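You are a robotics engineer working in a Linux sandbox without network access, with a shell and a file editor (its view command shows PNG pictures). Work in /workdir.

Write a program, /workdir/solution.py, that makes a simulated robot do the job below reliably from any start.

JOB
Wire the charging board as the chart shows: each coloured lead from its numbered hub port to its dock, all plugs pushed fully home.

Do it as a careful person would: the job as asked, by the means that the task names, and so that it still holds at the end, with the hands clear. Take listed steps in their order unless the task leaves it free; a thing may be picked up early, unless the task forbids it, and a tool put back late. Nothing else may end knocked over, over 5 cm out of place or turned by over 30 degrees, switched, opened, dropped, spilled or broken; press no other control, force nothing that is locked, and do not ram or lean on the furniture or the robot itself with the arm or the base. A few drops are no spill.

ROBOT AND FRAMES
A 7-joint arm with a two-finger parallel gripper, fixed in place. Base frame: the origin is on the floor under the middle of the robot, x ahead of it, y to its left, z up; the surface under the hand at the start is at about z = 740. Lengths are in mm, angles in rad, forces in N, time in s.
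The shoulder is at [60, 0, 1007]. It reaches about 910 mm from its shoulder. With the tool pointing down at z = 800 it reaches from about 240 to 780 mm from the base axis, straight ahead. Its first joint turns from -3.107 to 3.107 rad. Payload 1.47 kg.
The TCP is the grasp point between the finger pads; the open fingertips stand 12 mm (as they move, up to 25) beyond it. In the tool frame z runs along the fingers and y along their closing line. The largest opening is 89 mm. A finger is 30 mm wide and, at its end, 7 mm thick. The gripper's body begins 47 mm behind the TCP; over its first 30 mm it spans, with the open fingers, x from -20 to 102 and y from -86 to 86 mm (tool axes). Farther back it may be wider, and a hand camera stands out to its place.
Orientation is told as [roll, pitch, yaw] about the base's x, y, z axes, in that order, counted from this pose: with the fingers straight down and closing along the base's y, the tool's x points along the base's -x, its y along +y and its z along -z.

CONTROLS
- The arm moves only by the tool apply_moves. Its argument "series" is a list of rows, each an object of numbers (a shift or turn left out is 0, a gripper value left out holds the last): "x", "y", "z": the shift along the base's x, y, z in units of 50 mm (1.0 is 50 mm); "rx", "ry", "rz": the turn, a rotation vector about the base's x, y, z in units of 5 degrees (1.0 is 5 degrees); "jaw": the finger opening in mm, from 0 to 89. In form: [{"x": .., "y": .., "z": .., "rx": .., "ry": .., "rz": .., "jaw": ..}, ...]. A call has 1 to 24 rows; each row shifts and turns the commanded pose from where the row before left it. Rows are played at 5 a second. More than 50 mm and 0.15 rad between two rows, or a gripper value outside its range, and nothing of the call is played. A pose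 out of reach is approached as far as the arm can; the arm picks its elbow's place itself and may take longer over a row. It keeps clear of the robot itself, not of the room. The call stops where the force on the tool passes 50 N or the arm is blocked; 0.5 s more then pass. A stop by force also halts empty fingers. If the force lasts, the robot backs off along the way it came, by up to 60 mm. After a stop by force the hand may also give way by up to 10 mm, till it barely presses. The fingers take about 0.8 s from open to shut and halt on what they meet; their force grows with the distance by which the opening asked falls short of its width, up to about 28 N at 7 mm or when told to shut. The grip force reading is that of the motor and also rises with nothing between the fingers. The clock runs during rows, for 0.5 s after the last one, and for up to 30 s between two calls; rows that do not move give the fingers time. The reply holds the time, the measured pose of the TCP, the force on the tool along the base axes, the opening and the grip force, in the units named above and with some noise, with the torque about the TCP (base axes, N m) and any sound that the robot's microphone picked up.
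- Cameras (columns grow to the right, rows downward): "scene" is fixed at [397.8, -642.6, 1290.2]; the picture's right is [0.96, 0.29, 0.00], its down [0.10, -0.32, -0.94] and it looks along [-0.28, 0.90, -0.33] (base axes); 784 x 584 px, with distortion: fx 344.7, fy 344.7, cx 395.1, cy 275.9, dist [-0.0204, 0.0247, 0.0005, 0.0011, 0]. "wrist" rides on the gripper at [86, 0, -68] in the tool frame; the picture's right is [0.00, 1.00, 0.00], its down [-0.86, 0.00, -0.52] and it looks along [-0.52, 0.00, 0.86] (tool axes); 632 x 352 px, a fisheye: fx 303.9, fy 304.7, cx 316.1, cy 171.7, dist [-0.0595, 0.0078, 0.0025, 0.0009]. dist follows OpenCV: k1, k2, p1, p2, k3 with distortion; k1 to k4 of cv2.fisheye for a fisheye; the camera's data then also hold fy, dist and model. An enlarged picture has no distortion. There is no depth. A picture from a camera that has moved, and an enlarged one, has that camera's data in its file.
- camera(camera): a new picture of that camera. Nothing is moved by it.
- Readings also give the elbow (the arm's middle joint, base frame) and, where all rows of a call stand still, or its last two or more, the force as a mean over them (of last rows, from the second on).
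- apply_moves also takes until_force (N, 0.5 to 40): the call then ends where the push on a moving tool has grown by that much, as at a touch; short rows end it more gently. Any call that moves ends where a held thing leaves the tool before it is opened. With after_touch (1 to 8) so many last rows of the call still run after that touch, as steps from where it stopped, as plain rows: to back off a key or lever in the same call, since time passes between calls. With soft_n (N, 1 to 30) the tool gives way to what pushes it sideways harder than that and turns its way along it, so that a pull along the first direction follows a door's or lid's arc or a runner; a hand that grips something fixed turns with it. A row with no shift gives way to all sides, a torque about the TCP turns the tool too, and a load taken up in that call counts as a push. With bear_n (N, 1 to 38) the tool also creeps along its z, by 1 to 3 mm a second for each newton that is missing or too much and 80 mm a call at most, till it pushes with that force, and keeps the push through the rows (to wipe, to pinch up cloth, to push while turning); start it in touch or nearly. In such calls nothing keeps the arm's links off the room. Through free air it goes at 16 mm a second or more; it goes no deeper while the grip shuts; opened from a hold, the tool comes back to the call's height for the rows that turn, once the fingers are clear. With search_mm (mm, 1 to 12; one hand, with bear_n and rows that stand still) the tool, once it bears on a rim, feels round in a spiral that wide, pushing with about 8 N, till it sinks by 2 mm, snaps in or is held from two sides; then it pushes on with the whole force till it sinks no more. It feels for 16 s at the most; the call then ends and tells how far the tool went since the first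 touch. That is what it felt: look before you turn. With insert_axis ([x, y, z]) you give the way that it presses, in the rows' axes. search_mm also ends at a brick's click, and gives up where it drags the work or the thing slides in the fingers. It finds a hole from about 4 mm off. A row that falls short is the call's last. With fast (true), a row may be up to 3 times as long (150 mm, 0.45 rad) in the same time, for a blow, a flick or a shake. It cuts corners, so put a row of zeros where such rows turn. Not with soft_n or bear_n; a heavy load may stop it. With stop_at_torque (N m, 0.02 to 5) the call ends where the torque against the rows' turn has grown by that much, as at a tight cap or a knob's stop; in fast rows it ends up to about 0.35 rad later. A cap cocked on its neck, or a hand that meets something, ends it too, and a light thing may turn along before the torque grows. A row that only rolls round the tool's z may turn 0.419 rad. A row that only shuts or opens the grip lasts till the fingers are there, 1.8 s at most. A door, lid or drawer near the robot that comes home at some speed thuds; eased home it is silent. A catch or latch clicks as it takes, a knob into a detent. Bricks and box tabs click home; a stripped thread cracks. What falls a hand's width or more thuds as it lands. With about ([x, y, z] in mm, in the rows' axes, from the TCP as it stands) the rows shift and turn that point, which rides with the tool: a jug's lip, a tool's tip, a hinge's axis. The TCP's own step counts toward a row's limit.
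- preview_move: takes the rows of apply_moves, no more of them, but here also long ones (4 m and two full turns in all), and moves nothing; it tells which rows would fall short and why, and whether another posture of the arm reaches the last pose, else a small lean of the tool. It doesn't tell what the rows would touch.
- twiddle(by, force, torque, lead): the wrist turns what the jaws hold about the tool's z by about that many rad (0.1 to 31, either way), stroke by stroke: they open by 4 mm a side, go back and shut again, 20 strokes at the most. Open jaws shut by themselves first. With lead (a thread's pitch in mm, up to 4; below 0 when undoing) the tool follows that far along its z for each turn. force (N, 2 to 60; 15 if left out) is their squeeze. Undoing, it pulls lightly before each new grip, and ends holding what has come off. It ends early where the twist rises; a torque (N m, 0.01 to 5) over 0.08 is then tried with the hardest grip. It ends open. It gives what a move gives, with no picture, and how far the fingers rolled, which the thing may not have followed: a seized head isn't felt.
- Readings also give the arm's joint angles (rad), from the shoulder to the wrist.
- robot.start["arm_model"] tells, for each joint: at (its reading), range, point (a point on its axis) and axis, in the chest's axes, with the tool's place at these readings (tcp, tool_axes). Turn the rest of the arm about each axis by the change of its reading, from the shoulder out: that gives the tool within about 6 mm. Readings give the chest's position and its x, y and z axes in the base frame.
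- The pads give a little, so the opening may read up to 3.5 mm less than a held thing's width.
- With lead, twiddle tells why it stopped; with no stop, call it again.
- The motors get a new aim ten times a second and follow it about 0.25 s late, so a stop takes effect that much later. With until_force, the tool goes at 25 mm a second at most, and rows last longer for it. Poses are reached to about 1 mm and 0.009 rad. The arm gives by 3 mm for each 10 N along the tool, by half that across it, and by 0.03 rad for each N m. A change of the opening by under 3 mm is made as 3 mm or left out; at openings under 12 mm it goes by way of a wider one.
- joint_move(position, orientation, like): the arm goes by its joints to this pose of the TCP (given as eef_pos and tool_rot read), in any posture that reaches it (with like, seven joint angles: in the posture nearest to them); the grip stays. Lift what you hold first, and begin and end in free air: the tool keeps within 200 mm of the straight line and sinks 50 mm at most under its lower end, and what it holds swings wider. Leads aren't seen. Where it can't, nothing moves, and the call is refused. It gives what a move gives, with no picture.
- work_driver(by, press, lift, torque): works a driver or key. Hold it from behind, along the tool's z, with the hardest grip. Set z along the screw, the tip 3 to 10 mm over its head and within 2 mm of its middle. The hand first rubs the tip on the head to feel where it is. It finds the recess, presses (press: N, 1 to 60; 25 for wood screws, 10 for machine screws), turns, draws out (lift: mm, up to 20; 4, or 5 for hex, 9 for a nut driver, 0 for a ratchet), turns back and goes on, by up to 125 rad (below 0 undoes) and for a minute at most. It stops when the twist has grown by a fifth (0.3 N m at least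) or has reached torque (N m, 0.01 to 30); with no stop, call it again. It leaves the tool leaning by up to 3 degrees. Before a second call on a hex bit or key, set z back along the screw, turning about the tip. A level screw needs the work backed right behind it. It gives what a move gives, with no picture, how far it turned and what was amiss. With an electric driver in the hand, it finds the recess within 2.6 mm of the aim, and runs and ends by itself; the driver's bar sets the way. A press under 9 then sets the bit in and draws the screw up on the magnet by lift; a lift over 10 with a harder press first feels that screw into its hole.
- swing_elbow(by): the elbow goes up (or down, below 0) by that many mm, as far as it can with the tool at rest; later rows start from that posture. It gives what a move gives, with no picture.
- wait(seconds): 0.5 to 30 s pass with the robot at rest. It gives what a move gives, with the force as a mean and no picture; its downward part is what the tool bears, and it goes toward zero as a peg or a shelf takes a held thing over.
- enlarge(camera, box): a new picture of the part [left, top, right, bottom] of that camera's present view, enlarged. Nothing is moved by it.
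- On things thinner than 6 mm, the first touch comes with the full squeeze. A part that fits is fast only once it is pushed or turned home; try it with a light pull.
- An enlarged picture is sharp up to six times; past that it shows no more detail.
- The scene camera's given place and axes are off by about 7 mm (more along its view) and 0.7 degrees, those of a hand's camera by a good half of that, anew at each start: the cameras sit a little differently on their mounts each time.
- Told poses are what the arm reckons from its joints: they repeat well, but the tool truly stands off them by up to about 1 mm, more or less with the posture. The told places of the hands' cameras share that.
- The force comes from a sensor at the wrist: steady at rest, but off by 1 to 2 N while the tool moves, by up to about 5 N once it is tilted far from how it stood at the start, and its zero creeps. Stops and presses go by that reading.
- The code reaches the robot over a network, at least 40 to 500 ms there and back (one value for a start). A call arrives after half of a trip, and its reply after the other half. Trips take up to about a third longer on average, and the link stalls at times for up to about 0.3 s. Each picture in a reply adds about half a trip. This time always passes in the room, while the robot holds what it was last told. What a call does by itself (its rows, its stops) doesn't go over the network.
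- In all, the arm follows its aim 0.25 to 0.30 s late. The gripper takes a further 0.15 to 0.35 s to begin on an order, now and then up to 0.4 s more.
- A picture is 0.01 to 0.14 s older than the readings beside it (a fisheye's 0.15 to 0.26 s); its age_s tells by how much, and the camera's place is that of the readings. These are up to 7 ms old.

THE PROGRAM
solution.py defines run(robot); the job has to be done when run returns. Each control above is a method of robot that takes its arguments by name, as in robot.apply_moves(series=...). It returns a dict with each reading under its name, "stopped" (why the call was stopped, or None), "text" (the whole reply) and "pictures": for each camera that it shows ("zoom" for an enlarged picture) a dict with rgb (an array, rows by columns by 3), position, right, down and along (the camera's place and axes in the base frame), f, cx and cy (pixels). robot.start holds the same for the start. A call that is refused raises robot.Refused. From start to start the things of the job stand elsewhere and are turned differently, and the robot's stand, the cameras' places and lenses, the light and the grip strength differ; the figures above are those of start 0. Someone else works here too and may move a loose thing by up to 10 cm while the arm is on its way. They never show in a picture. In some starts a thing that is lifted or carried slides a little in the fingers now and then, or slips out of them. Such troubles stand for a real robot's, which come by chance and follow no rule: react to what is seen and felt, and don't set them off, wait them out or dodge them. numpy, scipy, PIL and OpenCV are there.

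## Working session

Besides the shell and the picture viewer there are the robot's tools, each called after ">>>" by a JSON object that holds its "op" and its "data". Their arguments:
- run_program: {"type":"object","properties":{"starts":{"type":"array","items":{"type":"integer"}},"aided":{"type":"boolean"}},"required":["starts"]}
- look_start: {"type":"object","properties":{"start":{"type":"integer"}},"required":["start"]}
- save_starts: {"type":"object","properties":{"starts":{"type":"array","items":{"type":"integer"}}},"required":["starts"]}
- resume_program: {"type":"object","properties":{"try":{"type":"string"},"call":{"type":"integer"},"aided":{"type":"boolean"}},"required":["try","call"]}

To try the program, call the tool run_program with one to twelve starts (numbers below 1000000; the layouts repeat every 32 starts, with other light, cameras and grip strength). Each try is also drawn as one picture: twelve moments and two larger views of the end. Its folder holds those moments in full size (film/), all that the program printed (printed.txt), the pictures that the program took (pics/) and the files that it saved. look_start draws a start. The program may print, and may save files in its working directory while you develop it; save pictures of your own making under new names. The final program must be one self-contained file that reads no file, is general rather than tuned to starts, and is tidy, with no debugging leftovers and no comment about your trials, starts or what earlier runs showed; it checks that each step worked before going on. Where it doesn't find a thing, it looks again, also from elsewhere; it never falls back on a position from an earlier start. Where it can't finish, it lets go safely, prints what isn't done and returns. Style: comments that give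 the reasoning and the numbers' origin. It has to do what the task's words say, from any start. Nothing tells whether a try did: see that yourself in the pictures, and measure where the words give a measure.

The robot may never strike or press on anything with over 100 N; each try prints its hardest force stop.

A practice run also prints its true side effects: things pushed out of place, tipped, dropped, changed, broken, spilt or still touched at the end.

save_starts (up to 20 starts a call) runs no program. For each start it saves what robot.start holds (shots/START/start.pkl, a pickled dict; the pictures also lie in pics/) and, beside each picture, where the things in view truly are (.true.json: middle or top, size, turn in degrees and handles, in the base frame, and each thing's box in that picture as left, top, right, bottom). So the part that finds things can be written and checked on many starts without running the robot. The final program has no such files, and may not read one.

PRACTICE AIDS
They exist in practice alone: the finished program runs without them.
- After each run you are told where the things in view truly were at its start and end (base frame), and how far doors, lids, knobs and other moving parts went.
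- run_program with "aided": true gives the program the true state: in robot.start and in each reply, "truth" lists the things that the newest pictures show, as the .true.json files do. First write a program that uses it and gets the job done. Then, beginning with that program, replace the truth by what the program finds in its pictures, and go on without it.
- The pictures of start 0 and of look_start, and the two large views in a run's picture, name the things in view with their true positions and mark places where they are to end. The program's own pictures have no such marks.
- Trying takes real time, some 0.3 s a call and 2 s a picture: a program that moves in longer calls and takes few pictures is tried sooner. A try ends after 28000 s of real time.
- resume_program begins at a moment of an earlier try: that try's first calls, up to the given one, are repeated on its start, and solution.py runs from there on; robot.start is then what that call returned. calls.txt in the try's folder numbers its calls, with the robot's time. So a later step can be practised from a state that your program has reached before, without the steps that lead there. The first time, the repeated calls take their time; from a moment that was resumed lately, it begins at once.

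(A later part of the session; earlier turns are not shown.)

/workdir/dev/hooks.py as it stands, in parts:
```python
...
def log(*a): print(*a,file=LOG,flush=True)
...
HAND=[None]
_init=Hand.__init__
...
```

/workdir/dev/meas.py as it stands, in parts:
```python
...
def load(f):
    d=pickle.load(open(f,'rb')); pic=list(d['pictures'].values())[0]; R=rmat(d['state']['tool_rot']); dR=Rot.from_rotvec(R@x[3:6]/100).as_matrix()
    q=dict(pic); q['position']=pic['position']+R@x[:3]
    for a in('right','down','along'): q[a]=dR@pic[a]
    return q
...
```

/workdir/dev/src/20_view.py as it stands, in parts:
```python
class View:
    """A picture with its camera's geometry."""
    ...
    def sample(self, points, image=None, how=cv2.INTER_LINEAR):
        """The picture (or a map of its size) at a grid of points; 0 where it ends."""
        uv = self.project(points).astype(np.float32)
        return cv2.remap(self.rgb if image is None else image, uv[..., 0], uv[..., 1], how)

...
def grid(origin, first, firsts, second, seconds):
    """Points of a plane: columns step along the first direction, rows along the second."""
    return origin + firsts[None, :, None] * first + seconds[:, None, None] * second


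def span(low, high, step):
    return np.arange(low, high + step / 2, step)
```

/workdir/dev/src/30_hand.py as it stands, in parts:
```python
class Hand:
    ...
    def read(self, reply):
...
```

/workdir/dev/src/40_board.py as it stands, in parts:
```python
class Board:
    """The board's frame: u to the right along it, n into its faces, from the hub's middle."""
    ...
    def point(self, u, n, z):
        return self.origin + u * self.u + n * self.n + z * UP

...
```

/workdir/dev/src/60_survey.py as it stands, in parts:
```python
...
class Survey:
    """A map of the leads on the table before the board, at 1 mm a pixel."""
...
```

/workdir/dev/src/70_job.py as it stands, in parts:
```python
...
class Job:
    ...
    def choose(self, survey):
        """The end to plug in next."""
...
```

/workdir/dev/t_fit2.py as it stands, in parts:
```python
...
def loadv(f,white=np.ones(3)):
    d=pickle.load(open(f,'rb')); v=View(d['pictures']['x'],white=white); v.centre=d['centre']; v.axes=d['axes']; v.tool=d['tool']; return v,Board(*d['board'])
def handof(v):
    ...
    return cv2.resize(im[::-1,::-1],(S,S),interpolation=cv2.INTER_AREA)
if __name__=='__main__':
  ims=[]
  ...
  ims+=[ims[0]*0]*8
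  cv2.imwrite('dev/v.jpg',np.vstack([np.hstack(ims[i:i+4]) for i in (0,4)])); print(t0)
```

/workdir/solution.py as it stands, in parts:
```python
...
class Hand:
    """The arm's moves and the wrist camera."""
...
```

```bash
cd /workdir; cut -c1-215 runs/014_start0/log.txt
```

```text
mount [ 2.9  2.5 -3.7] [-0.4 -0.4  0. ] [471.9 391.7   0. ] 41.88435233254912
--- 1 t=53 edge -279.0 next: blue lead to port 1; blocked []
    bA:150,-227,102(0.90) bB:166,-173,109(0.96) oA:13,-189,-70(0.94) oB:-7,-133,-70(0.99) gA:-203,-194,-72(0.91) gB:-220,-136,-73(0.98) rA:94,-78,66(0.94) rB:96,-15,65(0.97)
connect blue lead to port 1
  hover USB-A 0.96 [ 148.7 -228.3  744.7] [-1.4  0.3 -0.7] [-0. -0.]
  touch -0.1 [-0.6  0.4 -0. ]
  grip 17.1 27.8
  turn -102
  sight 0.90 [ 31.4   0.2 -26.2] [ 0.8  0.2 -0.2] 0.5 [-0.  0.  0.] 17.1 2.923 1244.1
  face [-0.3  1.4  7.5] -3.3994176577851225
  push [-0.3 -1.3  0. ] -1.3/-0 -0.4/-0 0.4/1 0.8/3 2.1/5 2.5/8 3.4/10 4.7/13 4.7/16 7.7/13* 8.7/15* end [-0.2  8.8  0.3] [-0.3 -0.7 -0.2]
  seated 0.96 [-0.1  0.5  0.2] [0.2 0.8] [-60.3 -14.3 780. ]
--- 2 t=142 edge -278.0 next: blue lead to face brush; blocked ['blue lead to face brush']
    bB:104,-86,28(0.92) oA:13,-189,-71(0.86) oB:-8,-132,-70(0.78) gA:-203,-194,-73(0.87) gB:-220,-137,-73(0.95) rA:68,-26,41(0.90) rB:100,-18,36(0.93)
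pull [108.4 -94.9 740. ] 28 23 [  70. -150.  740.]
  touch 0.1 [0.9 0.  0.1]
  pinch 13.2 27.4
  stop [107.9 -94.6 784.1] [ 0.  -0.2 -0.1] stopped in row 2: the force on the tool changed by as much as was asked; the commanded pose now lies on the row's line, as far along as the tool got
TROUBLE the move with the lead ended early: stopped in row 2: the force on the tool changed by as much as was asked; the commanded pose now lies on the row's line, as far along as the tool got
--- 3 t=184 edge -278.0 next: blue lead to face brush; blocked ['blue lead to face brush']
    bB:94,-97,26(0.94) oA:13,-189,-69(0.93) oB:-7,-133,-70(0.97) gA:-228,-138,-74(0.98S) gB:-201,-191,-67(0.68) rA:85,-27,17(0.77) rB:100,-19,29(0.76)
pull [ 105.2 -119.9  740. ] 11 32 [ 220. -135.  740.]
TROUBLE the arm does not get over the lead
--- 4 t=196 edge -279.0 next: blue lead to face brush; blocked ['blue lead to face brush']
    bB:94,-97,26(0.92) oA:13,-189,-70(0.97) oB:-7,-133,-70(0.97) gA:-210,-196,96(0.92S) gB:-220,-136,-73(0.80) rA:85,-27,18(0.76) rB:100,-19,29(0.77)
pull [ 105.1 -120.   740. ] 10 32 [ 220. -135.  740.]
  touch -0.2 [ 0.3 -0.4 -0.2]
  pinch 13.2 27.7
--- 5 t=242 edge -279.0 next: blue lead to face brush; blocked []
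    bB:228,-116,-27(0.97) oA:12,-190,-70(0.77) oB:-7,-133,-70(0.80) gA:-203,-194,-72(0.90) gB:-220,-137,-73(0.96) rA:85,-30,6(0.89) rB:102,-19,26(0.90)
connect blue lead to face brush
  hover USB-C 0.96 [ 229.3 -115.   744.7] [ 1.2 -0.4 -0.8] [-3.2  1.1]
  touch -0.1 [ 0.1 -0.1 -0.1]
  grip 13.2 27.9
  turn 27
  sight 0.53 [ 27.5   0.  -25.5] [0.4 0.  1.1] 4.2 [-0.1  0.   0.4] 12.9 -2.428 1243.0
  face [0.6 0.7 6.7] -2.989374820061938
  push [-0.  -1.6 -0.3] -1.6/-0 -1.3/5 -0.3/3 1.3/7 2.2/9 2.3/12 3.5/14 6.2/11* 6.2/17* end [ 0.2  6.3 -0.5] [-1.9 -0.4  0.6]
  seated 0.95 [ 0.1  0.5 -0.5] [ 1.9 -1.3] [-169.3  -16.   781. ]
--- 6 t=334 edge -278.0 next: red lead to port 4; blocked ['red lead to port 4', 'red lead to lash curler']
    oA:8,-180,-59(0.90) oB:-10,-127,-63(0.83) gA:-203,-194,-72(0.93) gB:-220,-137,-73(0.96) rA:78,-28,-34(0.98) rB:97,-39,-20(0.96)
pull [ 58.6 -56.  740. ] -37 14 [ 130. -150.  740.]
  touch 0.1 [-0.2  0.2  0.1]
  pinch 6.7 27.4
--- 7 t=378 edge -279.0 next: red lead to port 4; blocked []
    oA:11,-185,-66(0.87) oB:-10,-123,-59(0.97) gA:-203,-194,-73(0.90) gB:-220,-136,-73(0.94) rA:156,-136,-77(0.93) rB:96,-45,-23(0.98)
connect red lead to port 4
  hover USB-A 0.96 [ 158.3 -136.2  745.4] [ 1.5 -1.7  0.5] [-2.3 -0.3]
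  touch -0.2 [-0.3  0.4 -0.1]
  grip 16.8 27.8
  turn 78
  sight 0.89 [ 31.2   0.2 -26.3] [ 0.8  0.2 -0.3] 0.1 [ 0. -0.  0.] 17.1 -2.892 1252.1
  face [0.6 1.3 7.7] -3.116180309897367
  push [-0.1 -2.  -0.2] -2.0/-0 -0.2/0 0.3/2 1.5/4 1.5/5 2.4/9 3.5/11 3.9/14 5.0/15 5.0/18 8.6/14* 8.7/21* end [-0.1  8.7  0.4] [0.1 0.  0.9]
  seated 0.68 [-0.2  0.6  0.4] [0.2 0.9] [ 59.4 -14.2 780. ]
--- 8 t=464 edge -278.0 next: red lead to lash curler; blocked ['red lead to lash curler']
    oA:10,-183,-64(0.89) oB:-11,-123,-59(0.98) gA:-203,-193,-72(0.92) gB:-220,-136,-73(0.96) rB:96,-45,-23(0.98)
pull [ 82.7 -76.4 740. ] -6 23 [ 130. -135.  740.]
  touch 0.0 [0.5 0.2 0. ]
  pinch 6.7 27.4
--- 9 t=508 edge -278.0 next: red lead to lash curler; blocked []
    oA:11,-183,-64(0.96) oB:-10,-123,-60(0.98) gA:-203,-194,-72(0.91) gB:-220,-136,-73(0.98) rB:145,-106,-37(0.99)
connect red lead to lash curler
  hover USB-C 0.96 [ 145.2 -106.1  745.1] [ 0.3 -0.4  0. ] [-0.1  0. ]
  touch 0.0 [-0.2  0.7  0. ]
  grip 12.9 28.2
  turn -324
  sight 0.53 [ 26.9   0.5 -24. ] [-0.2  0.5  1.5] 5.2 [0.  0.  0.2] 13.2 2.972 1249.1
TROUBLE the plug of the red lead to lash curler has slid in the fingers
--- 10 t=571 edge -278.0 next: red lead to lash curler; blocked []
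    oA:11,-183,-64(0.91) oB:-11,-123,-60(0.97) gA:-202,-194,-72(0.91) gB:-220,-136,-73(0.96) rB:154,-105,29(0.98)
connect red lead to lash curler
  hover USB-C 0.96 [ 154.  -103.9  745. ] [ 0.6  0.3 -0.2] [-3.1  2.3]
  touch 0.1 [ 1.2 -0.6  0. ]
  grip 13.2 27.6
  turn -29
  sight 0.56 [ 26.   -0.2 -25.3] [-0.7 -0.2  1.1] 4.1 [-0.1 -0.  -0.2] 12.9 2.99 1251.9
  face [0.7 0.4 7.6] -3.1667575903175744
  push [ 0.  -0.8  1.1] -0.8/-0 -0.4/1 -0.2/2 1.1/4 2.2/7 3.0/9 3.3/11 3.4/15 5.7/14* 5.8/18* end [0.8 5.9 0.7] [ 2.   0.5 -0.8]
  seated 0.78 [ 0.1  0.5 -0.5] [-1.  -1.3] [169.2 -16.  781. ]
--- 11 t=650 edge -278.0 next: green lead to port 3; blocked []
    oA:11,-183,-64(0.73) oB:-10,-123,-60(0.82) gA:-203,-194,-73(0.88) gB:-220,-136,-73(0.95)
connect green lead to port 3
  hover USB-A 0.96 [-200.8 -193.4  744.1] [ 1.6 -1.6 -0.7] [-0.3  0.2]
  touch -0.2 [-0.5 -0.1 -0.1]
  grip 16.8 27.6
  turn 73
  sight 0.90 [ 31.7   0.2 -26.6] [1.9 0.2 0.3] 1.3 [ 0.1 -0.   0.1] 17.1 -2.878 1256.0
  face [0.3 2.3 7.9] -2.8953796035008974
  push [-0.2 -1.4  0.8] -1.4/-0 -0.4/-0 0.7/1 1.4/4 2.0/5 2.9/7 3.9/11 4.8/13 8.1/9* 8.9/12* 8.9/16* end [-0.   9.   0.4] [0.4 0.4 0. ]
  seated 0.81 [0.2 2.3 0.3] [-0.3  0.7] [ 20.4 -14.2 780. ]
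--- 12 t=739 edge -278.0 next: green lead to flosser; blocked []
    oA:-16,-126,128(0.86S) oB:2,-187,99(0.49) gB:-229,-122,17(0.95)
connect green lead to flosser
  hover barrel 0.95 [-228.3 -121.5  745.2] [ 0.9  0.3 -0.6] [-0.9  0.3]
  touch 0.1 [ 0.3 -0.3  0.1]
  grip 11.5 27.8
  turn -376
  sight 0.82 [ 31.9   0.  -25.8] [0.9 0.  0.6] 2.0 [0.1 0.  0.2] 11.5 1.977 1142.8
  face [1.  2.6 7.7] -3.1302574725995074
  push [ 0.7 -2.1  0.8] -2.1/-0 -0.2/-0 0.7/1 1.2/3 2.1/5 3.6/7 4.2/9 4.8/12 5.4/14 9.1/10* 9.4/15* end [-0.1  9.5  0.4] [ 1.5 -0.7 -0.4]
  seated 0.91 [-0.6  0.8 -0.2] [-0.1 -0.5] [300.1 -13.8 780. ]
--- 13 t=842 edge -278.0 next: orange lead to toothbrush; blocked ['orange lead to toothbrush', 'orange lead to port 2']
    oA:11,-183,-64(0.70) oB:-10,-123,-60(0.68)
pull [ -96.5 -131.3  740. ] -122 14 [-260. -240.  740.]
  touch 0.2 [0.6 0.3 0.2]
  pinch 2.8 27.9
--- 14 t=884 edge -278.0 next: orange lead to port 2; blocked ['orange lead to toothbrush']
    oA:-115,-210,-52(0.93) oB:-174,-238,99(0.61)
TROUBLE the orange lead to toothbrush has no free place to take hold of
--- 15 t=893 edge -278.0 next: orange lead to port 2; blocked ['orange lead to toothbrush']
    oA:-115,-210,-52(0.95) oB:?
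connect orange lead to port 2
  hover USB-A 0.96 [-114.5 -210.   745.4] [ 0.7 -0.6  0.5] [0.2 0.3]
  touch 0.0 [0.2 0.2 0. ]
  grip 16.8 28.2
  turn 52
  sight 0.90 [ 30.3   0.3 -25.6] [ 0.2  0.3 -0.4] 0.1 [ 0.   0.  -0.1] 17.1 -2.936 1260.0
  face [0.1 0.3 7.3] -3.7164754512952918
  push [-0.  -2.  -0.2] -2.0/-0 -0.9/-0 0.6/1 1.1/2 1.9/5 3.1/8 3.6/10 4.8/10 4.8/15 8.2/12* 8.8/15* end [0.  8.8 0. ] [ 0.1 -0.7 -0.7]
  seated 0.81 [-0.   0.2  0.3] [0.1 0.3] [-19.9 -14.3 780. ]
--- 16 t=977 edge -279.0 next: orange lead to toothbrush; blocked ['orange lead to toothbrush']
    oB:-12,-200,-85(0.97)
pull [ -46.2 -202.7  740. ] -93 14 [-155. -225.  740.]
  touch 0.0 [-0.2  0.3 -0. ]
  pinch 6.4 26.8
--- 17 t=1016 edge -278.0 next: orange lead to toothbrush; blocked []
    oB:-137,-249,-143(0.99)
connect orange lead to toothbrush
  hover barrel 0.94 [-136.4 -250.3  746.3] [-0.2 -1.4  0.2] [ 0.4 -0.8]
  touch 0.2 [-0.5  0.2  0.3]
  grip 11.5 27.8
  turn 143
  sight 0.80 [ 31.8  -0.  -25.4] [ 0.2 -0.  -0.7] 0.2 [ 0.2  0.  -0.2] 11.5 -2.25 1203.0
  face [-0.3  1.   7.3] -3.007624878920972
  push [-0.3 -1.5  0.4] -1.5/-0 -0.7/-0 0.6/1 1.3/3 1.9/6 3.2/8 3.8/10 4.5/12 4.9/14 5.4/17 7.3/15 9.5/16* end [-0.3  9.1  0.5] [-2.8  0.6 -1.4]
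  seated 0.95 [0.2 0.4 0. ] [0.2 0. ] [-299.6  -14.6  780. ]
--- 18 t=1103 edge -278.0 next: None; blocked []
    
```

```bash
cd /workdir && cut -c1-215 runs/014_start13/log.txt | head -52; cat > dev/sv.py <<'E'
import sys,glob,pickle,os,re
for f in sorted(glob.glob('dev/src/[1-7]*.py')): exec(''.join(l for l in open(f) if '#DEV' not in l))
np.set_printoptions(precision=1,suppress=True,linewidth=200)
WIR={1: ("blue", "face brush"), 2: ("orange", "toothbrush"), 3: ("green", "flosser"), 4: ("red", "lash curler")}
def loadv(f):
    d=pickle.load(open(f,'rb')); v=View(d['pictures']['x'],white=d['white']); v.centre=d['centre']; v.axes=d['axes']; v.tool=d['tool']; v.pos=d['pos']; v.hand=d['hand']; return v,Board(*d['board'])
def ends_of(D,k):
    ends=Job(None,None,WIR).ends
    for e,h in zip(ends,pickle.load(open(f'{D}/{k:02d}home.pk','rb'))): e.home=h
    return ends
def survey_of(D,k):
    V=[loadv(f'{D}/{k:02d}v{i}.pkl') for i in range(3)]; return Survey([v for v,_ in V],V[0][1],ends_of(D,k))
def ortho(D,k,step=1.6):
    V=[loadv(f'{D}/{k:02d}v{i}.pkl') for i in range(3)]; b=V[0][1]; us=span(-500,500,step); ns=span(-330,30,step)[::-1]
    G=grid(b.point(0,0,744),b.u,us,b.n,ns); near=np.argmin([abs(us-u) for u in Survey.STATIONS],0)
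    im=np.choose(near[None,:,None],[v.sample(G,cv2.GaussianBlur(v.rgb,(0,0),step*.5)) for v,_ in V])[:,:,::-1].copy()
    px=lambda u,n:(int((u+500)/step),int((30-n)/step))
    blk=[t for t in open(D+'/log.txt').read().split('--- ')[1:] if t.startswith(f'{k} ')]
    if blk:
        m=re.search(r'pull \[(.*?)\] (\S+) (\S+) \[(.*?)\]',blk[0])
        if m:
            a,c=[list(map(float,m.group(i).split())) for i in(1,4)]; cv2.arrowedLine(im,px(*a[:2]),px(*c[:2]),(255,255,255),1,cv2.LINE_AA,tipLength=.1)
        m=re.search(r'next: (.*?);',blk[0]); cv2.putText(im,m.group(1).replace(' lead to','')+(' TROUBLE' if 'TROUBLE' in blk[0] else ''),(80,im.shape[0]-6),0,.45,(255,255,255),1,cv2.LINE_AA)
    cv2.putText(im,f'{D.split("start")[1][-4:]}:{k}',(3,im.shape[0]-6),0,.45,(0,255,255),1,cv2.LINE_AA); return im
if __name__=='__main__':
    ims=[]; step=float(os.environ.get('STEP',1.6)); C=int(os.environ.get('C',3))
    for a in sys.argv[1:]:
        D,_,ks=a.partition(':'); D=D if '/' in D else sorted(glob.glob(f'runs/*_start{D}'))[-1]
        allk=sorted(int(os.path.basename(f)[:2]) for f in glob.glob(D+'/*home.pk'))
        ks=allk if not ks else [k for p in ks.split(',') for k in (range(int(p.split('-')[0]),int(p.split('-')[-1])+1)) if k in allk]
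        ims+=[ortho(D,k,step) for k in ks]
    while len(ims)%C: ims.append(ims[0]*0)
    cv2.imwrite('dev/v.jpg',np.vstack([np.hstack(ims[i:i+C]) for i in range(0,len(ims),C)]))
E
python3 dev/sv.py 0 13:1-6
```

```text
mount [1.4 1.  3. ] [0.5 0.5 0.7] [451.5 399.8   0. ] 44.25424237701414
--- 1 t=51 edge -277.0 next: orange lead to toothbrush; blocked ['orange lead to toothbrush']
    bA:131,-230,118(0.98) bB:104,-177,118(0.99) oA:-12,-99,-93(0.98) oB:-8,-40,-94(0.98) gA:-32,-206,-77(0.97) gB:-46,-147,-76(0.98) rA:121,-83,111(0.98) rB:101,-27,111(0.98)
pull [-225.8  -36.4  740. ] -8 31 [-455. -225.  740.]
  touch 3.3 [-0.7  1.   3.3]
TROUBLE the fingers met something 3 mm above the table
--- 2 t=83 edge -277.0 next: orange lead to toothbrush; blocked ['orange lead to toothbrush']
    bA:132,-230,119(0.97) bB:104,-177,118(0.98) oA:-12,-99,-93(0.99) oB:-8,-40,-94(0.97) gA:-32,-206,-77(0.98) gB:-46,-147,-76(0.96) rA:122,-84,111(0.96) rB:101,-27,111(0.98)
pull [-226.   -36.2  740. ] -8 31 [-440. -225.  740.]
  touch 3.6 [0.  0.8 3.6]
TROUBLE the fingers met something 4 mm above the table
--- 3 t=116 edge -277.0 next: orange lead to toothbrush; blocked ['orange lead to toothbrush']
    bA:131,-230,119(0.99) bB:104,-177,118(0.97) oA:-12,-99,-94(0.99) oB:-8,-40,-94(0.96) gA:-32,-206,-76(0.94) gB:-45,-147,-76(0.98) rA:122,-84,111(0.98) rB:101,-27,111(0.97)
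pull [-225.7  -35.9  740. ] -8 31 [-455. -210.  740.]
  touch 3.5 [0.3 0.7 3.5]
TROUBLE the fingers met something 4 mm above the table
--- 4 t=149 edge -277.0 next: orange lead to toothbrush; blocked ['orange lead to toothbrush']
    bA:131,-230,119(0.97) bB:104,-177,118(0.99) oA:-13,-99,-94(0.99) oB:-8,-40,-94(0.96) gA:-32,-206,-77(0.97) gB:-46,-147,-76(0.96) rA:122,-84,111(0.99) rB:101,-27,111(0.98)
pull [-226.   -36.3  740. ] -8 31 [-440. -225.  740.]
  touch 3.5 [-0.3  0.3  3.5]
TROUBLE the fingers met something 4 mm above the table
--- 5 t=183 edge -277.0 next: orange lead to toothbrush; blocked ['orange lead to toothbrush']
    bA:131,-230,118(0.98) bB:104,-176,118(0.99) oA:-12,-99,-94(0.98) oB:-8,-40,-95(0.97) gA:-32,-206,-77(0.93) gB:-46,-147,-76(0.96) rA:122,-84,111(0.98) rB:101,-27,111(0.96)
pull [-232.5  -51.   740. ] -12 14 [-455. -225.  740.]
  touch 0.1 [-0.2  0.   0.1]
  pinch 3.2 28.1
--- 6 t=239 edge -277.0 next: blue lead to port 1; blocked []
    bA:132,-230,119(0.98) bB:104,-177,118(0.98) oA:-265,-196,-59(0.93) oB:-261,-105,-59(0.98) gA:-31,-205,-77(0.97) gB:-46,-147,-76(0.96) rA:122,-84,111(0.97) rB:101,-27,110(0.98)
connect blue lead to port 1
  hover USB-A 0.96 [ 132.1 -230.6  744.7] [-0.4 -0.8  0.2] [ 0.6 -0.1]
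  touch -0.2 [-0.4 -0.3 -0.1]
  grip 16.8 27.6
  turn -118
  sight 0.89 [ 30.8   0.2 -25.2] [0.4 0.2 0.1] 2.1 [-0.1 -0.   0. ] 17.2 2.915 1247.1
  face [0.  1.1 7.6] -2.535629334236899
  push [ 0.5 -1.8 -0.9] -1.8/-0 -0.7/0 0.9/1 1.4/2 2.3/4 3.8/7 4.5/8 6.9/9 8.0/9* 8.9/11* 8.8/18* end [-0.  9.  0.] [-0.  -0.9 -0.7]
  seated 0.96 [-0.   0.3  0.1] [-0.1  0.5] [-59.7 -13.7 780. ]
--- 7 t=318 edge -276.0 next: blue lead to face brush; blocked []
    bB:71,-113,-32(0.96) oA:-265,-196,-57(0.91) oB:-260,-105,-59(0.96) gA:-31,-205,-77(0.96) gB:-45,-147,-76(0.96) rA:122,-84,110(0.88) rB:101,-27,111(0.91)
connect blue lead to face brush
TROUBLE the arm does not get over the lead
--- 8 t=336 edge -276.0 next: blue lead to face brush; blocked []
    bB:71,-113,-32(0.97) oA:-265,-196,-57(0.85) oB:-260,-105,-59(0.94) gA:-31,-205,-77(0.95) gB:-45,-147,-76(0.98) rA:123,-83,111(0.89) rB:100,-28,110(0.90)
connect blue lead to face brush
TROUBLE the arm does not get over the lead
--- 9 t=354 edge -276.0 next: blue lead to face brush; blocked []
    bB:71,-113,-32(0.97) oA:-265,-196,-57(0.86) oB:-260,-105,-58(0.94) gA:-31,-205,-77(0.96) gB:-45,-147,-76(0.98) rA:123,-83,111(0.89) rB:100,-28,111(0.90)
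connect blue lead to face brush
TROUBLE the arm does not get over the lead
--- 10 t=372 edge -276.0 next: blue lead to face brush; blocked []
    bB:71,-113,-32(0.97) oA:-265,-196,-57(0.86) oB:-260,-105,-59(0.94) gA:-31,-205,-77(0.95) gB:-45,-147,-76(0.98) rA:123,-83,111(0.89) rB:100,-28,111(0.90)
connect blue lead to face brush
```

View /workdir/dev/v.jpg

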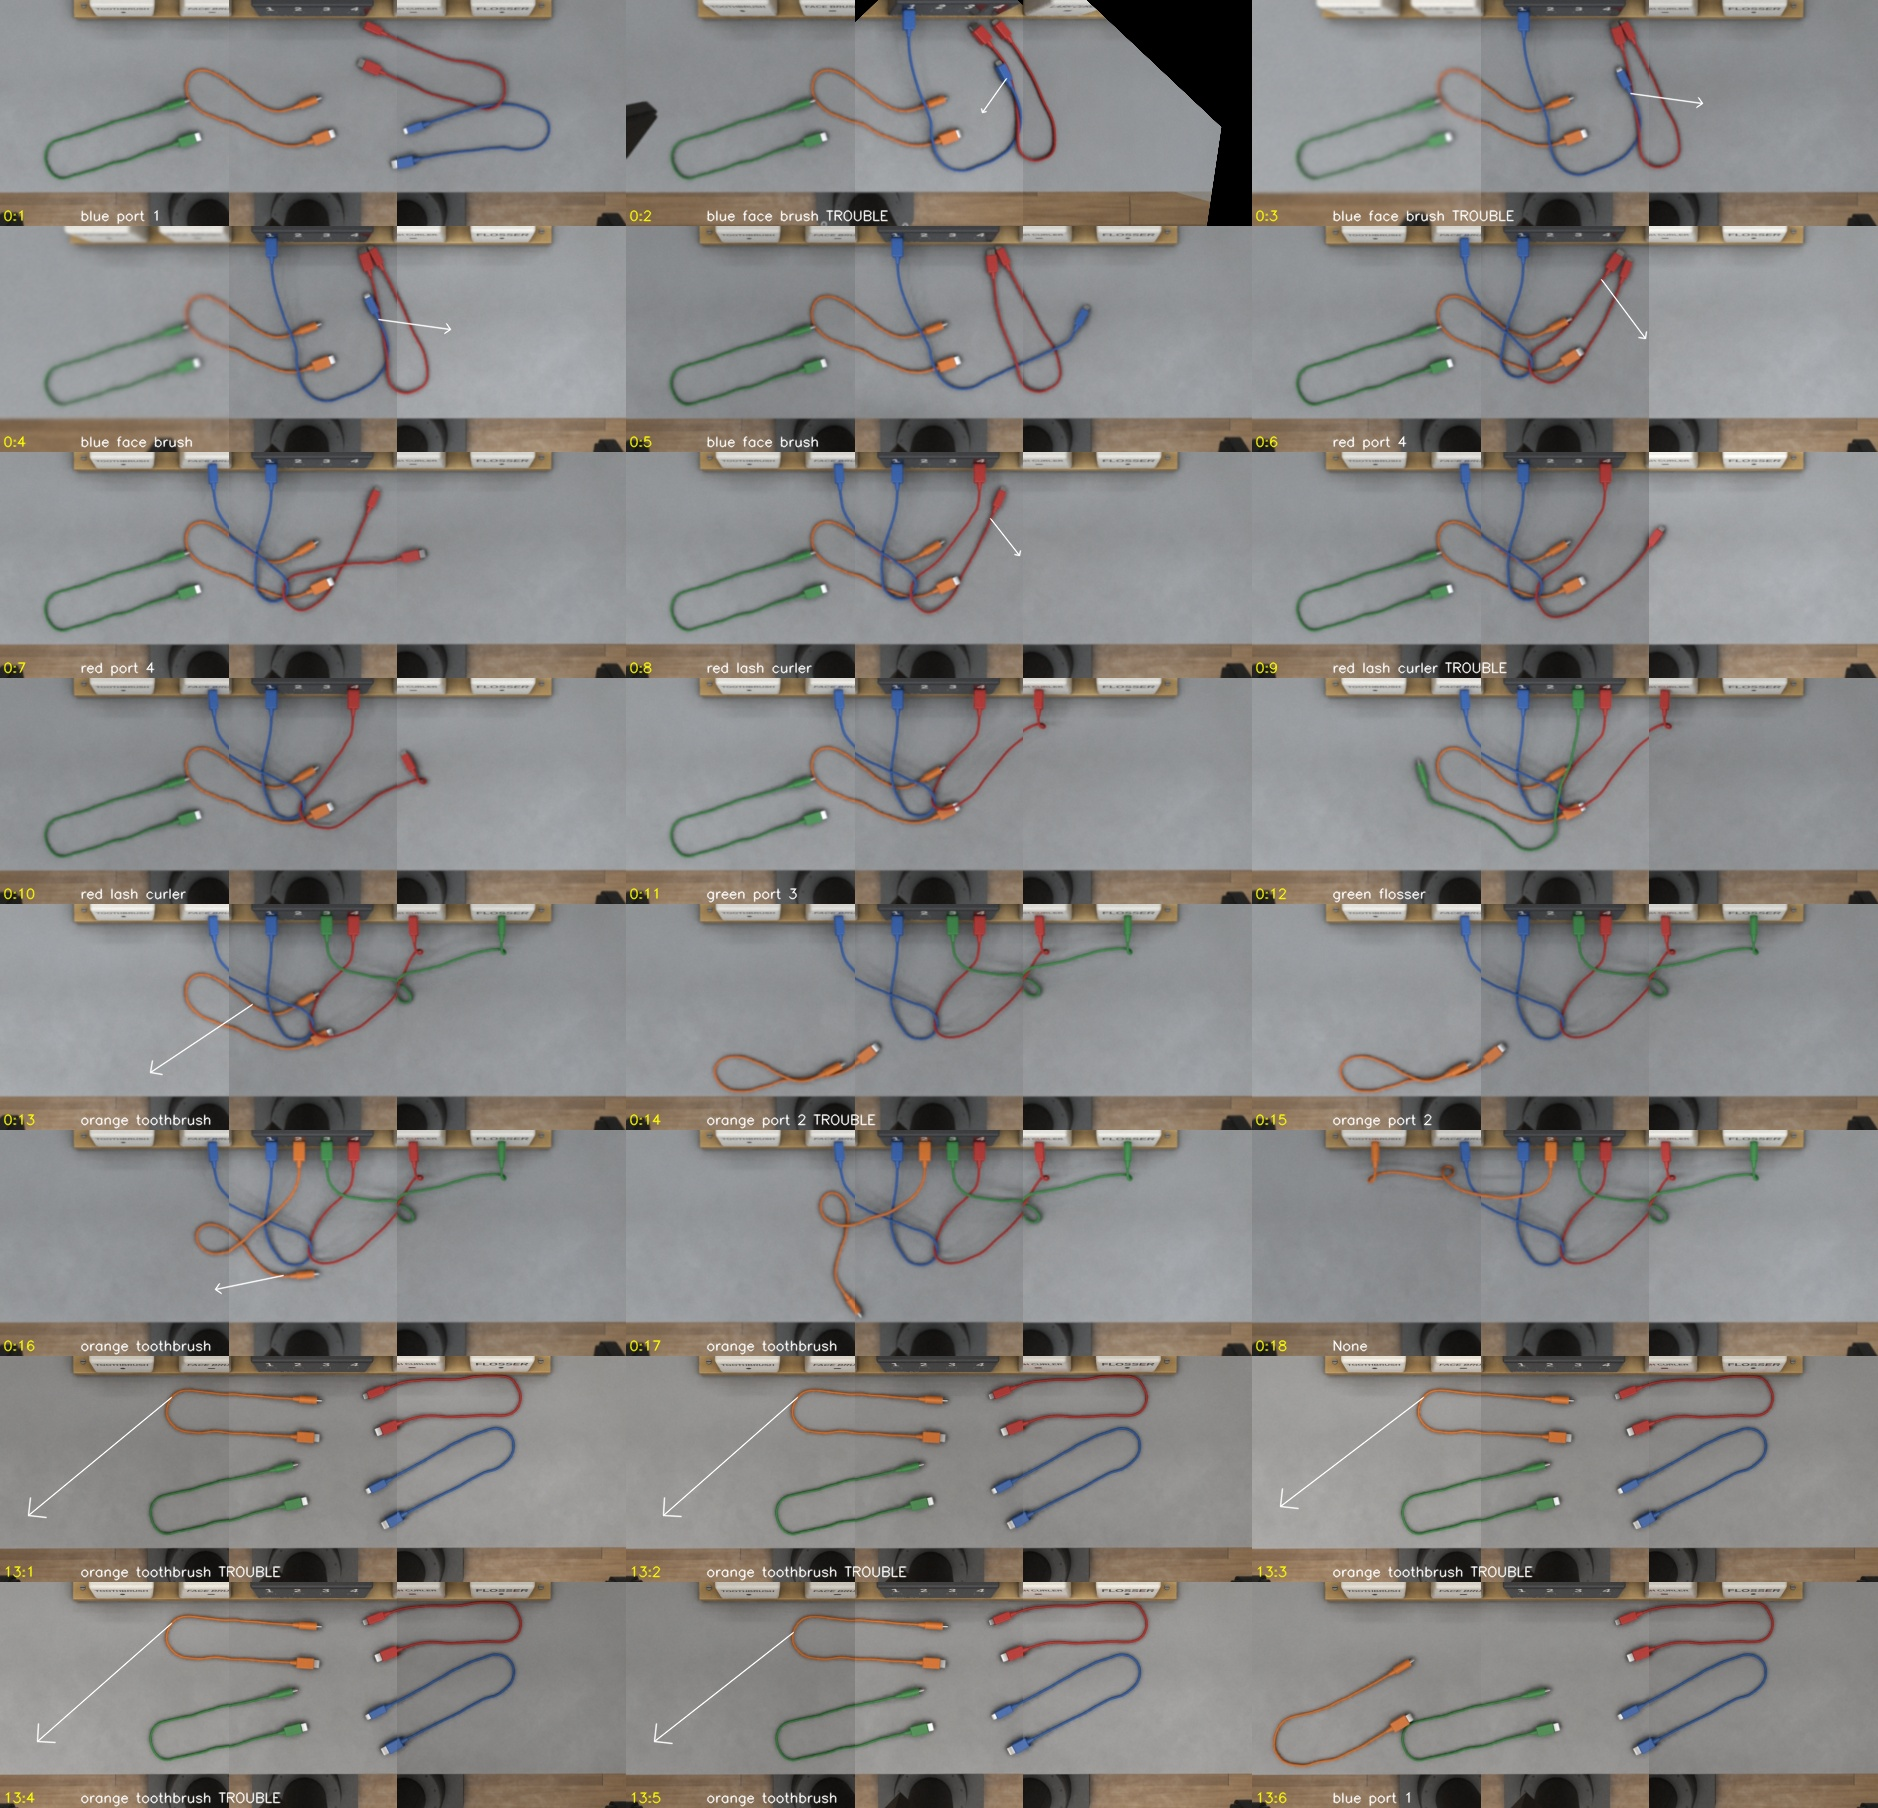

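```bash
cd /workdir && nproc; cat dev/kin.py | head -60; python3 -c "
import pickle
d=pickle.load(open('shots/0/start.pkl','rb'));m=d['arm_model']
for k,v in m.items():
    if isinstance(v,list) and isinstance(v[0],dict):
        for j in v: print(j)
    else: print(k,v)"; ls runs/014_start13 | grep -v pkl | head; grep -n -i -E 'short|blocked' runs/014_start13/calls.txt | head -5 | cut -c1-600; sed -n 200,204p runs/014_start13/calls.txt | cut -c1-400
```

```text
2
import numpy as np,pickle,json
from scipy.spatial.transform import Rotation as Rot
from scipy.optimize import least_squares
exec(open('dev/base.py').read())
st=pickle.load(open('shots/0/start.pkl','rb')); M=st['arm_model']
at=np.array(M['at']); pts=np.array(M['point'])+[0,0,1007]; ax=np.array(M['axis']); ax/=np.linalg.norm(ax,axis=1)[:,None]
rng=np.array(M['range'])
def fk(q):
    R=np.eye(3); t=np.zeros(3); P=[]
    for i in range(7):
        P.append(R@pts[i]+t)
        Ri=Rot.from_rotvec(ax[i]*(q[i]-at[i])).as_matrix()
        t=t+R@(pts[i]-Ri@pts[i]); R=R@Ri
    return R@(np.array(M['tcp'])+[0,0,1007])+t, R@np.array(M['tool_axes']).T, np.array(P)
def ik(p,R,q0,lim=True,w3=1):
    def res(q):
        a,B,P=fk(q)
        return np.r_[(a-p),300*Rot.from_matrix(B@R.T).as_rotvec(),w3*q[2]*.3]
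    lo=rng[:,0]+.03; hi=rng[:,1]-.03
    if not lim: lo[6]=-9; hi[6]=9
    r=least_squares(res,np.clip(q0,lo+1e-3,hi-1e-3),bounds=(lo,hi))
    return r.x,np.abs(r.fun[:6]).max()
def boards():
    off={'travel toothbrush':-300,'face brush':-170,'lash curler':170,'water flosser':300}; B={}
    for s in range(32):
        for cam in('scene','wrist'):
            for t in json.load(open(f'shots/{s}/pics/000_{cam}.true.json'))['things']:
                if t['name'] in off:
                    y=np.radians(t['yaw']); u=np.array([np.cos(y),np.sin(y),0])
                    B[s]=(np.array(t['centre'])*[1,1,0]-u*off[t['name']],u,np.array([-u[1],u[0],0]),y+np.pi/2)
    return B
if __name__=='__main__':
    np.set_printoptions(precision=2,suppress=True,linewidth=200)
    for s,(c,u,n,yaw) in boards().items():
        out=[]
        for o,t in((-300,.2),(-170,.2),(-60,0),(60,0),(170,.2),(300,.2)):
            p=c+u*o-n*70+Z*798; az=np.arctan2(p[1],p[0]-60)
            q,e=ik(p,toolR(yaw,t),np.array([az,.3,0,2,0,1,az-np.pi-yaw]),False)
            out.append(q[6])
        q,e=ik(p,toolR(yaw,t),q,True)
        print(s,c[:2].round(),round(np.degrees(yaw)),np.array(out),'flosser on - branch',q,fk(q)[2][3].round(),round(e,1))
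at [1.08699, -0.29217, 0.00262, 1.92492, 0.00052, 1.50866, -2.05233]
range [[-3.05433, 3.05433], [-2.02458, 2.05949], [-3.05433, 3.05433], [-0.05236, 3.15905], [-3.05433, 3.05433], [-1.65806, 3.10669], [-3.05433, 3.05433]]
point [[60.0, 0.0, 0.0], [60.0, 0.0, 0.0], [20.8, -74.7, 280.6], [44.0, -30.1, 295.7], [204.4, 277.2, 351.8], [204.4, 277.2, 351.8], [239.6, 344.5, 254.8]]
axis [[0.0, 0.0, 1.0], [-0.8853, 0.4651, 0.0], [-0.1339, -0.2549, 0.9576], [-0.8864, 0.4629, -0.0007], [0.462, 0.8847, -0.062], [-0.8864, 0.4629, -0.0001], [0.0002, 0.0, -1.0]]
slides [False, False, False, False, False, False, False]
tcp [239.7, 344.5, 105.0]
tool_axes [[-1.0, -0.0002, -0.0002], [-0.0002, 1.0, 0.0], [0.0002, 0.0, -1.0]]
01home.pk
02home.pk
03home.pk
04home.pk
05home.pk
06home.pk
07home.pk
08home.pk
09home.pk
10home.pk
200 369.9 s apply_moves
201 370.1 s enlarge
202 371.0 s apply_moves
203 371.1 s enlarge
204 372.1 s apply_moves
```

```bash
cd /workdir && python3 - <<'E'
s=open('dev/hooks.py').read()
s+='''
_move=Hand.move
def _m(self,pos,yaw=None,tilt=None,**k):
    q0=np.round(self.reply['joint angles'],2).tolist(); ok=_move(self,pos,yaw,tilt,**k)
    if not ok and not ('until_force' in k and 'force' in (self.reply['stopped'] or '')):
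        log('  SHORT',self.pos-pos,None if yaw is None else round(self.yaw-yaw,2),q0,np.round(self.reply['joint angles'],2).tolist(),self.reply['elbow'][2],self.reply['stopped'])
    return ok
Hand.move=_m
_run=run
def run(robot):
    global locate_board
    if RESUME:
        d=pickle.load(open(RESUME[0]+f'/{RESUME[1]:02d}v0.pkl','rb')); homes=pickle.load(open(RESUME[0]+f'/{RESUME[1]:02d}home.pk','rb'))
        st=pickle.load(open(f'/workdir/shots/{RESUME[2]}/start.pkl','rb'))
        def _j(self,robot):
            HAND[0]=self
            class R: start=st
            _init(self,R); self.robot=robot; self.read(robot.start); self.white=d['white']
            p=d['pictures']['x']; told=np.array([p[k] for k in('right','down','along')])
            self.mount=np.r_[(d['centre']-p['position'])@d['tool'],Rotation.from_matrix(d['axes'].T@told).as_rotvec()@d['tool']]
        Hand.__init__=_j; locate_board=lambda hand: Board(*d['board']); ROUND[0]=RESUME[1]-1
        _w=Job.work
        def w(self):
            for e,h in zip(self.ends,homes): e.home=h
            _w(self)
        Job.work=w
    _run(robot)
_sv=Job.survey
def _s(self):
    if ROUND[0]>=STOP: raise SystemExit
    log(f'@ {self.hand.reply["clock"]:.1f}'); return _sv(self)
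Job.survey=_s
'''
open('dev/hooks.py','w').write(s)
E
cat > dev/build.sh <<'E'
# usage: build.sh [RUNDIR ROUND [STOP]]
cd /workdir; cat dev/src/*.py dev/hooks.py > solution.py
if [ -n "$1" ]; then echo "RESUME=('/workdir/runs/$1',$2,${1##*start}); STOP=${3:-99}" >> solution.py
 t=$(grep -B1 "^--- $2 " runs/$1/log.txt | head -1 | cut -c3-); grep " $t s" runs/$1/calls.txt
else echo "RESUME=None; STOP=99" >> solution.py; fi
python3 -m py_compile solution.py
E
sh dev/build.sh 014_start13 7 8; sed -n 150,185p runs/014_start13/calls.txt | tr '\n' ';'
```

```text
150 317.5 s apply_moves;151 317.6 s enlarge;152 322.9 s apply_moves;153 323.7 s apply_moves;154 324.5 s apply_moves;155 325.4 s apply_moves;156 326.2 s apply_moves;157 327.1 s apply_moves;158 327.9 s apply_moves;159 328.8 s apply_moves;160 329.6 s apply_moves;161 330.4 s apply_moves;162 331.3 s apply_moves;163 332.1 s apply_moves;164 333.8 s apply_moves;165 333.9 s enlarge;166 334.8 s apply_moves;167 334.9 s enlarge;168 335.8 s apply_moves;169 336.0 s enlarge;170 341.0 s apply_moves;171 341.8 s apply_moves;172 342.6 s apply_moves;173 343.5 s apply_moves;174 344.3 s apply_moves;175 345.2 s apply_moves;176 346.0 s apply_moves;177 346.9 s apply_moves;178 347.7 s apply_moves;179 348.6 s apply_moves;180 349.4 s apply_moves;181 350.2 s apply_moves;182 352.0 s apply_moves;183 352.1 s enlarge;184 353.1 s apply_moves;185 353.2 s enlarge;
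```

>>> {"op": "resume_program", "data": {"try": "014_start13", "call": 151}}

```text
start 13: the program ran to its end; ended at 353 s after 36 calls; force stops 0; side effects: none; picture: runs/015_start13/film.png
truly, at the start (base frame, mm): blue lead middle [512.0, 131.0, 743.0]; blue plug middle [379.0, 144.0, 745.0], turned 72.0 degrees; blue plug middle [399.0, 200.0, 745.0], turned 72.0 degrees; orange lead middle [312.0, 456.0, 743.0]; orange plug middle [373.0, 338.0, 745.0], turned -140.0 degrees; orange plug middle [419.0, 377.0, 746.0], turned -140.0 degrees; green lead middle [189.0, 372.0, 743.0]; green plug middle [283.0, 278.0, 745.0], turned -122.0 degrees; green plug middle [315.0, 328.0, 746.0], turned -122.0 degrees; red lead middle [594.0, 204.0, 743.0]; red plug middle [478.0, 252.0, 745.0], turned 65.0 degrees; red plug middle [504.0, 306.0, 745.0], turned 65.0 degrees; lash curler middle [614.0, 320.0, 864.0], turned -46.0 degrees; water flosser middle [705.0, 227.0, 907.0], turned -46.0 degrees
truly, at the end (base frame, mm): blue lead middle [294.0, 313.0, 752.0]; blue plug middle [400.0, 433.0, 780.0], turned -46.0 degrees; blue plug middle [419.0, 268.0, 745.0], turned -78.0 degrees; orange lead middle [43.0, 528.0, 743.0]; orange plug middle [129.0, 451.0, 745.0], turned -104.0 degrees; orange plug middle [196.0, 512.0, 746.0], turned -105.0 degrees; green lead middle [189.0, 372.0, 743.0]; green plug middle [283.0, 278.0, 745.0], turned -122.0 degrees; green plug middle [315.0, 328.0, 746.0], turned -122.0 degrees; red lead middle [594.0, 204.0, 743.0]; red plug middle [478.0, 252.0, 745.0], turned 65.0 degrees; red plug middle [504.0, 306.0, 745.0], turned 65.0 degrees; face brush middle [374.0, 561.0, 853.0], turned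 -46.0 degrees; travel toothbrush middle [286.0, 657.0, 915.0], turned -46.0 degrees
the arm does not get over the lead
the arm does not get over the lead
```

```bash
cd /workdir; cut -c1-330 $(ls -d runs/*_start13* | tail -1)/log.txt
```

```text
mount [1.4 1.  3. ] [0.5 0.5 0.7] [451.5 399.8   0. ] 44.25424237701414
@ 317.6
  SHORT [ 59.5 -41.3 -69.5] -7.33 [3.05, 0.44, -1.88, 2.03, 0.24, 1.23, 1.34] [3.05, 0.44, -1.88, 2.03, 0.24, 1.23, 1.34] 1279.1 None
  SHORT [-128.9  152.1  -69.5] -7.33 [3.05, 0.44, -1.88, 2.03, 0.24, 1.23, 1.34] [3.05, 0.44, -1.88, 2.03, 0.24, 1.23, 1.34] 1279.1 None
  SHORT [-317.3  345.5  -69.5] -7.33 [3.05, 0.44, -1.88, 2.03, 0.24, 1.23, 1.34] [3.05, 0.44, -1.88, 2.03, 0.24, 1.23, 1.34] 1279.1 None
--- 7 t=321 edge -276.0 next: blue lead to face brush; blocked []
    bB:71,-113,-32(0.97) oA:-265,-195,-57(0.89) oB:-260,-105,-59(0.97) gA:-30,-205,-78(0.94) gB:-45,-146,-76(0.97) rA:123,-83,110(0.90) rB:100,-27,110(0.90)
connect blue lead to face brush
  SHORT [-210.8  164.6  100.5] -3.63 [3.05, 0.44, -1.88, 2.03, 0.24, 1.23, 1.34] [3.05, 0.44, -1.88, 2.03, 0.24, 1.23, 1.34] 1279.1 None
  SHORT [-217.4  158.2  173.9] -3.63 [3.05, 0.44, -1.88, 2.03, 0.24, 1.23, 1.34] [3.05, 0.44, -1.88, 2.03, 0.24, 1.23, 1.34] 1279.1 None
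TROUBLE the arm does not get over the lead
@ 335.2
  SHORT [ 59.5 -41.3 -69.5] -7.33 [3.05, 0.44, -1.88, 2.03, 0.24, 1.23, 1.34] [3.05, 0.44, -1.88, 2.03, 0.24, 1.24, 1.34] 1279.1 None
  SHORT [-128.9  152.1  -69.5] -7.33 [3.05, 0.44, -1.88, 2.03, 0.24, 1.24, 1.34] [3.05, 0.44, -1.88, 2.03, 0.24, 1.23, 1.34] 1279.1 None
  SHORT [-317.3  345.5  -69.5] -7.33 [3.05, 0.44, -1.88, 2.03, 0.24, 1.23, 1.34] [3.05, 0.44, -1.88, 2.03, 0.24, 1.23, 1.34] 1279.1 None
--- 8 t=339 edge -276.0 next: blue lead to face brush; blocked []
    bB:71,-113,-32(0.97) oA:-265,-195,-57(0.85) oB:-260,-105,-59(0.97) gA:-30,-205,-77(0.96) gB:-45,-146,-76(0.96) rA:123,-83,110(0.90) rB:100,-27,110(0.90)
connect blue lead to face brush
  SHORT [-210.8  164.6  100.5] -3.63 [3.05, 0.44, -1.88, 2.03, 0.24, 1.23, 1.34] [3.05, 0.44, -1.88, 2.03, 0.24, 1.23, 1.34] 1279.1 None
  SHORT [-217.4  158.2  173.9] -3.63 [3.05, 0.44, -1.88, 2.03, 0.24, 1.23, 1.34] [3.05, 0.44, -1.88, 2.03, 0.24, 1.23, 1.34] 1279.1 None
TROUBLE the arm does not get over the lead
```

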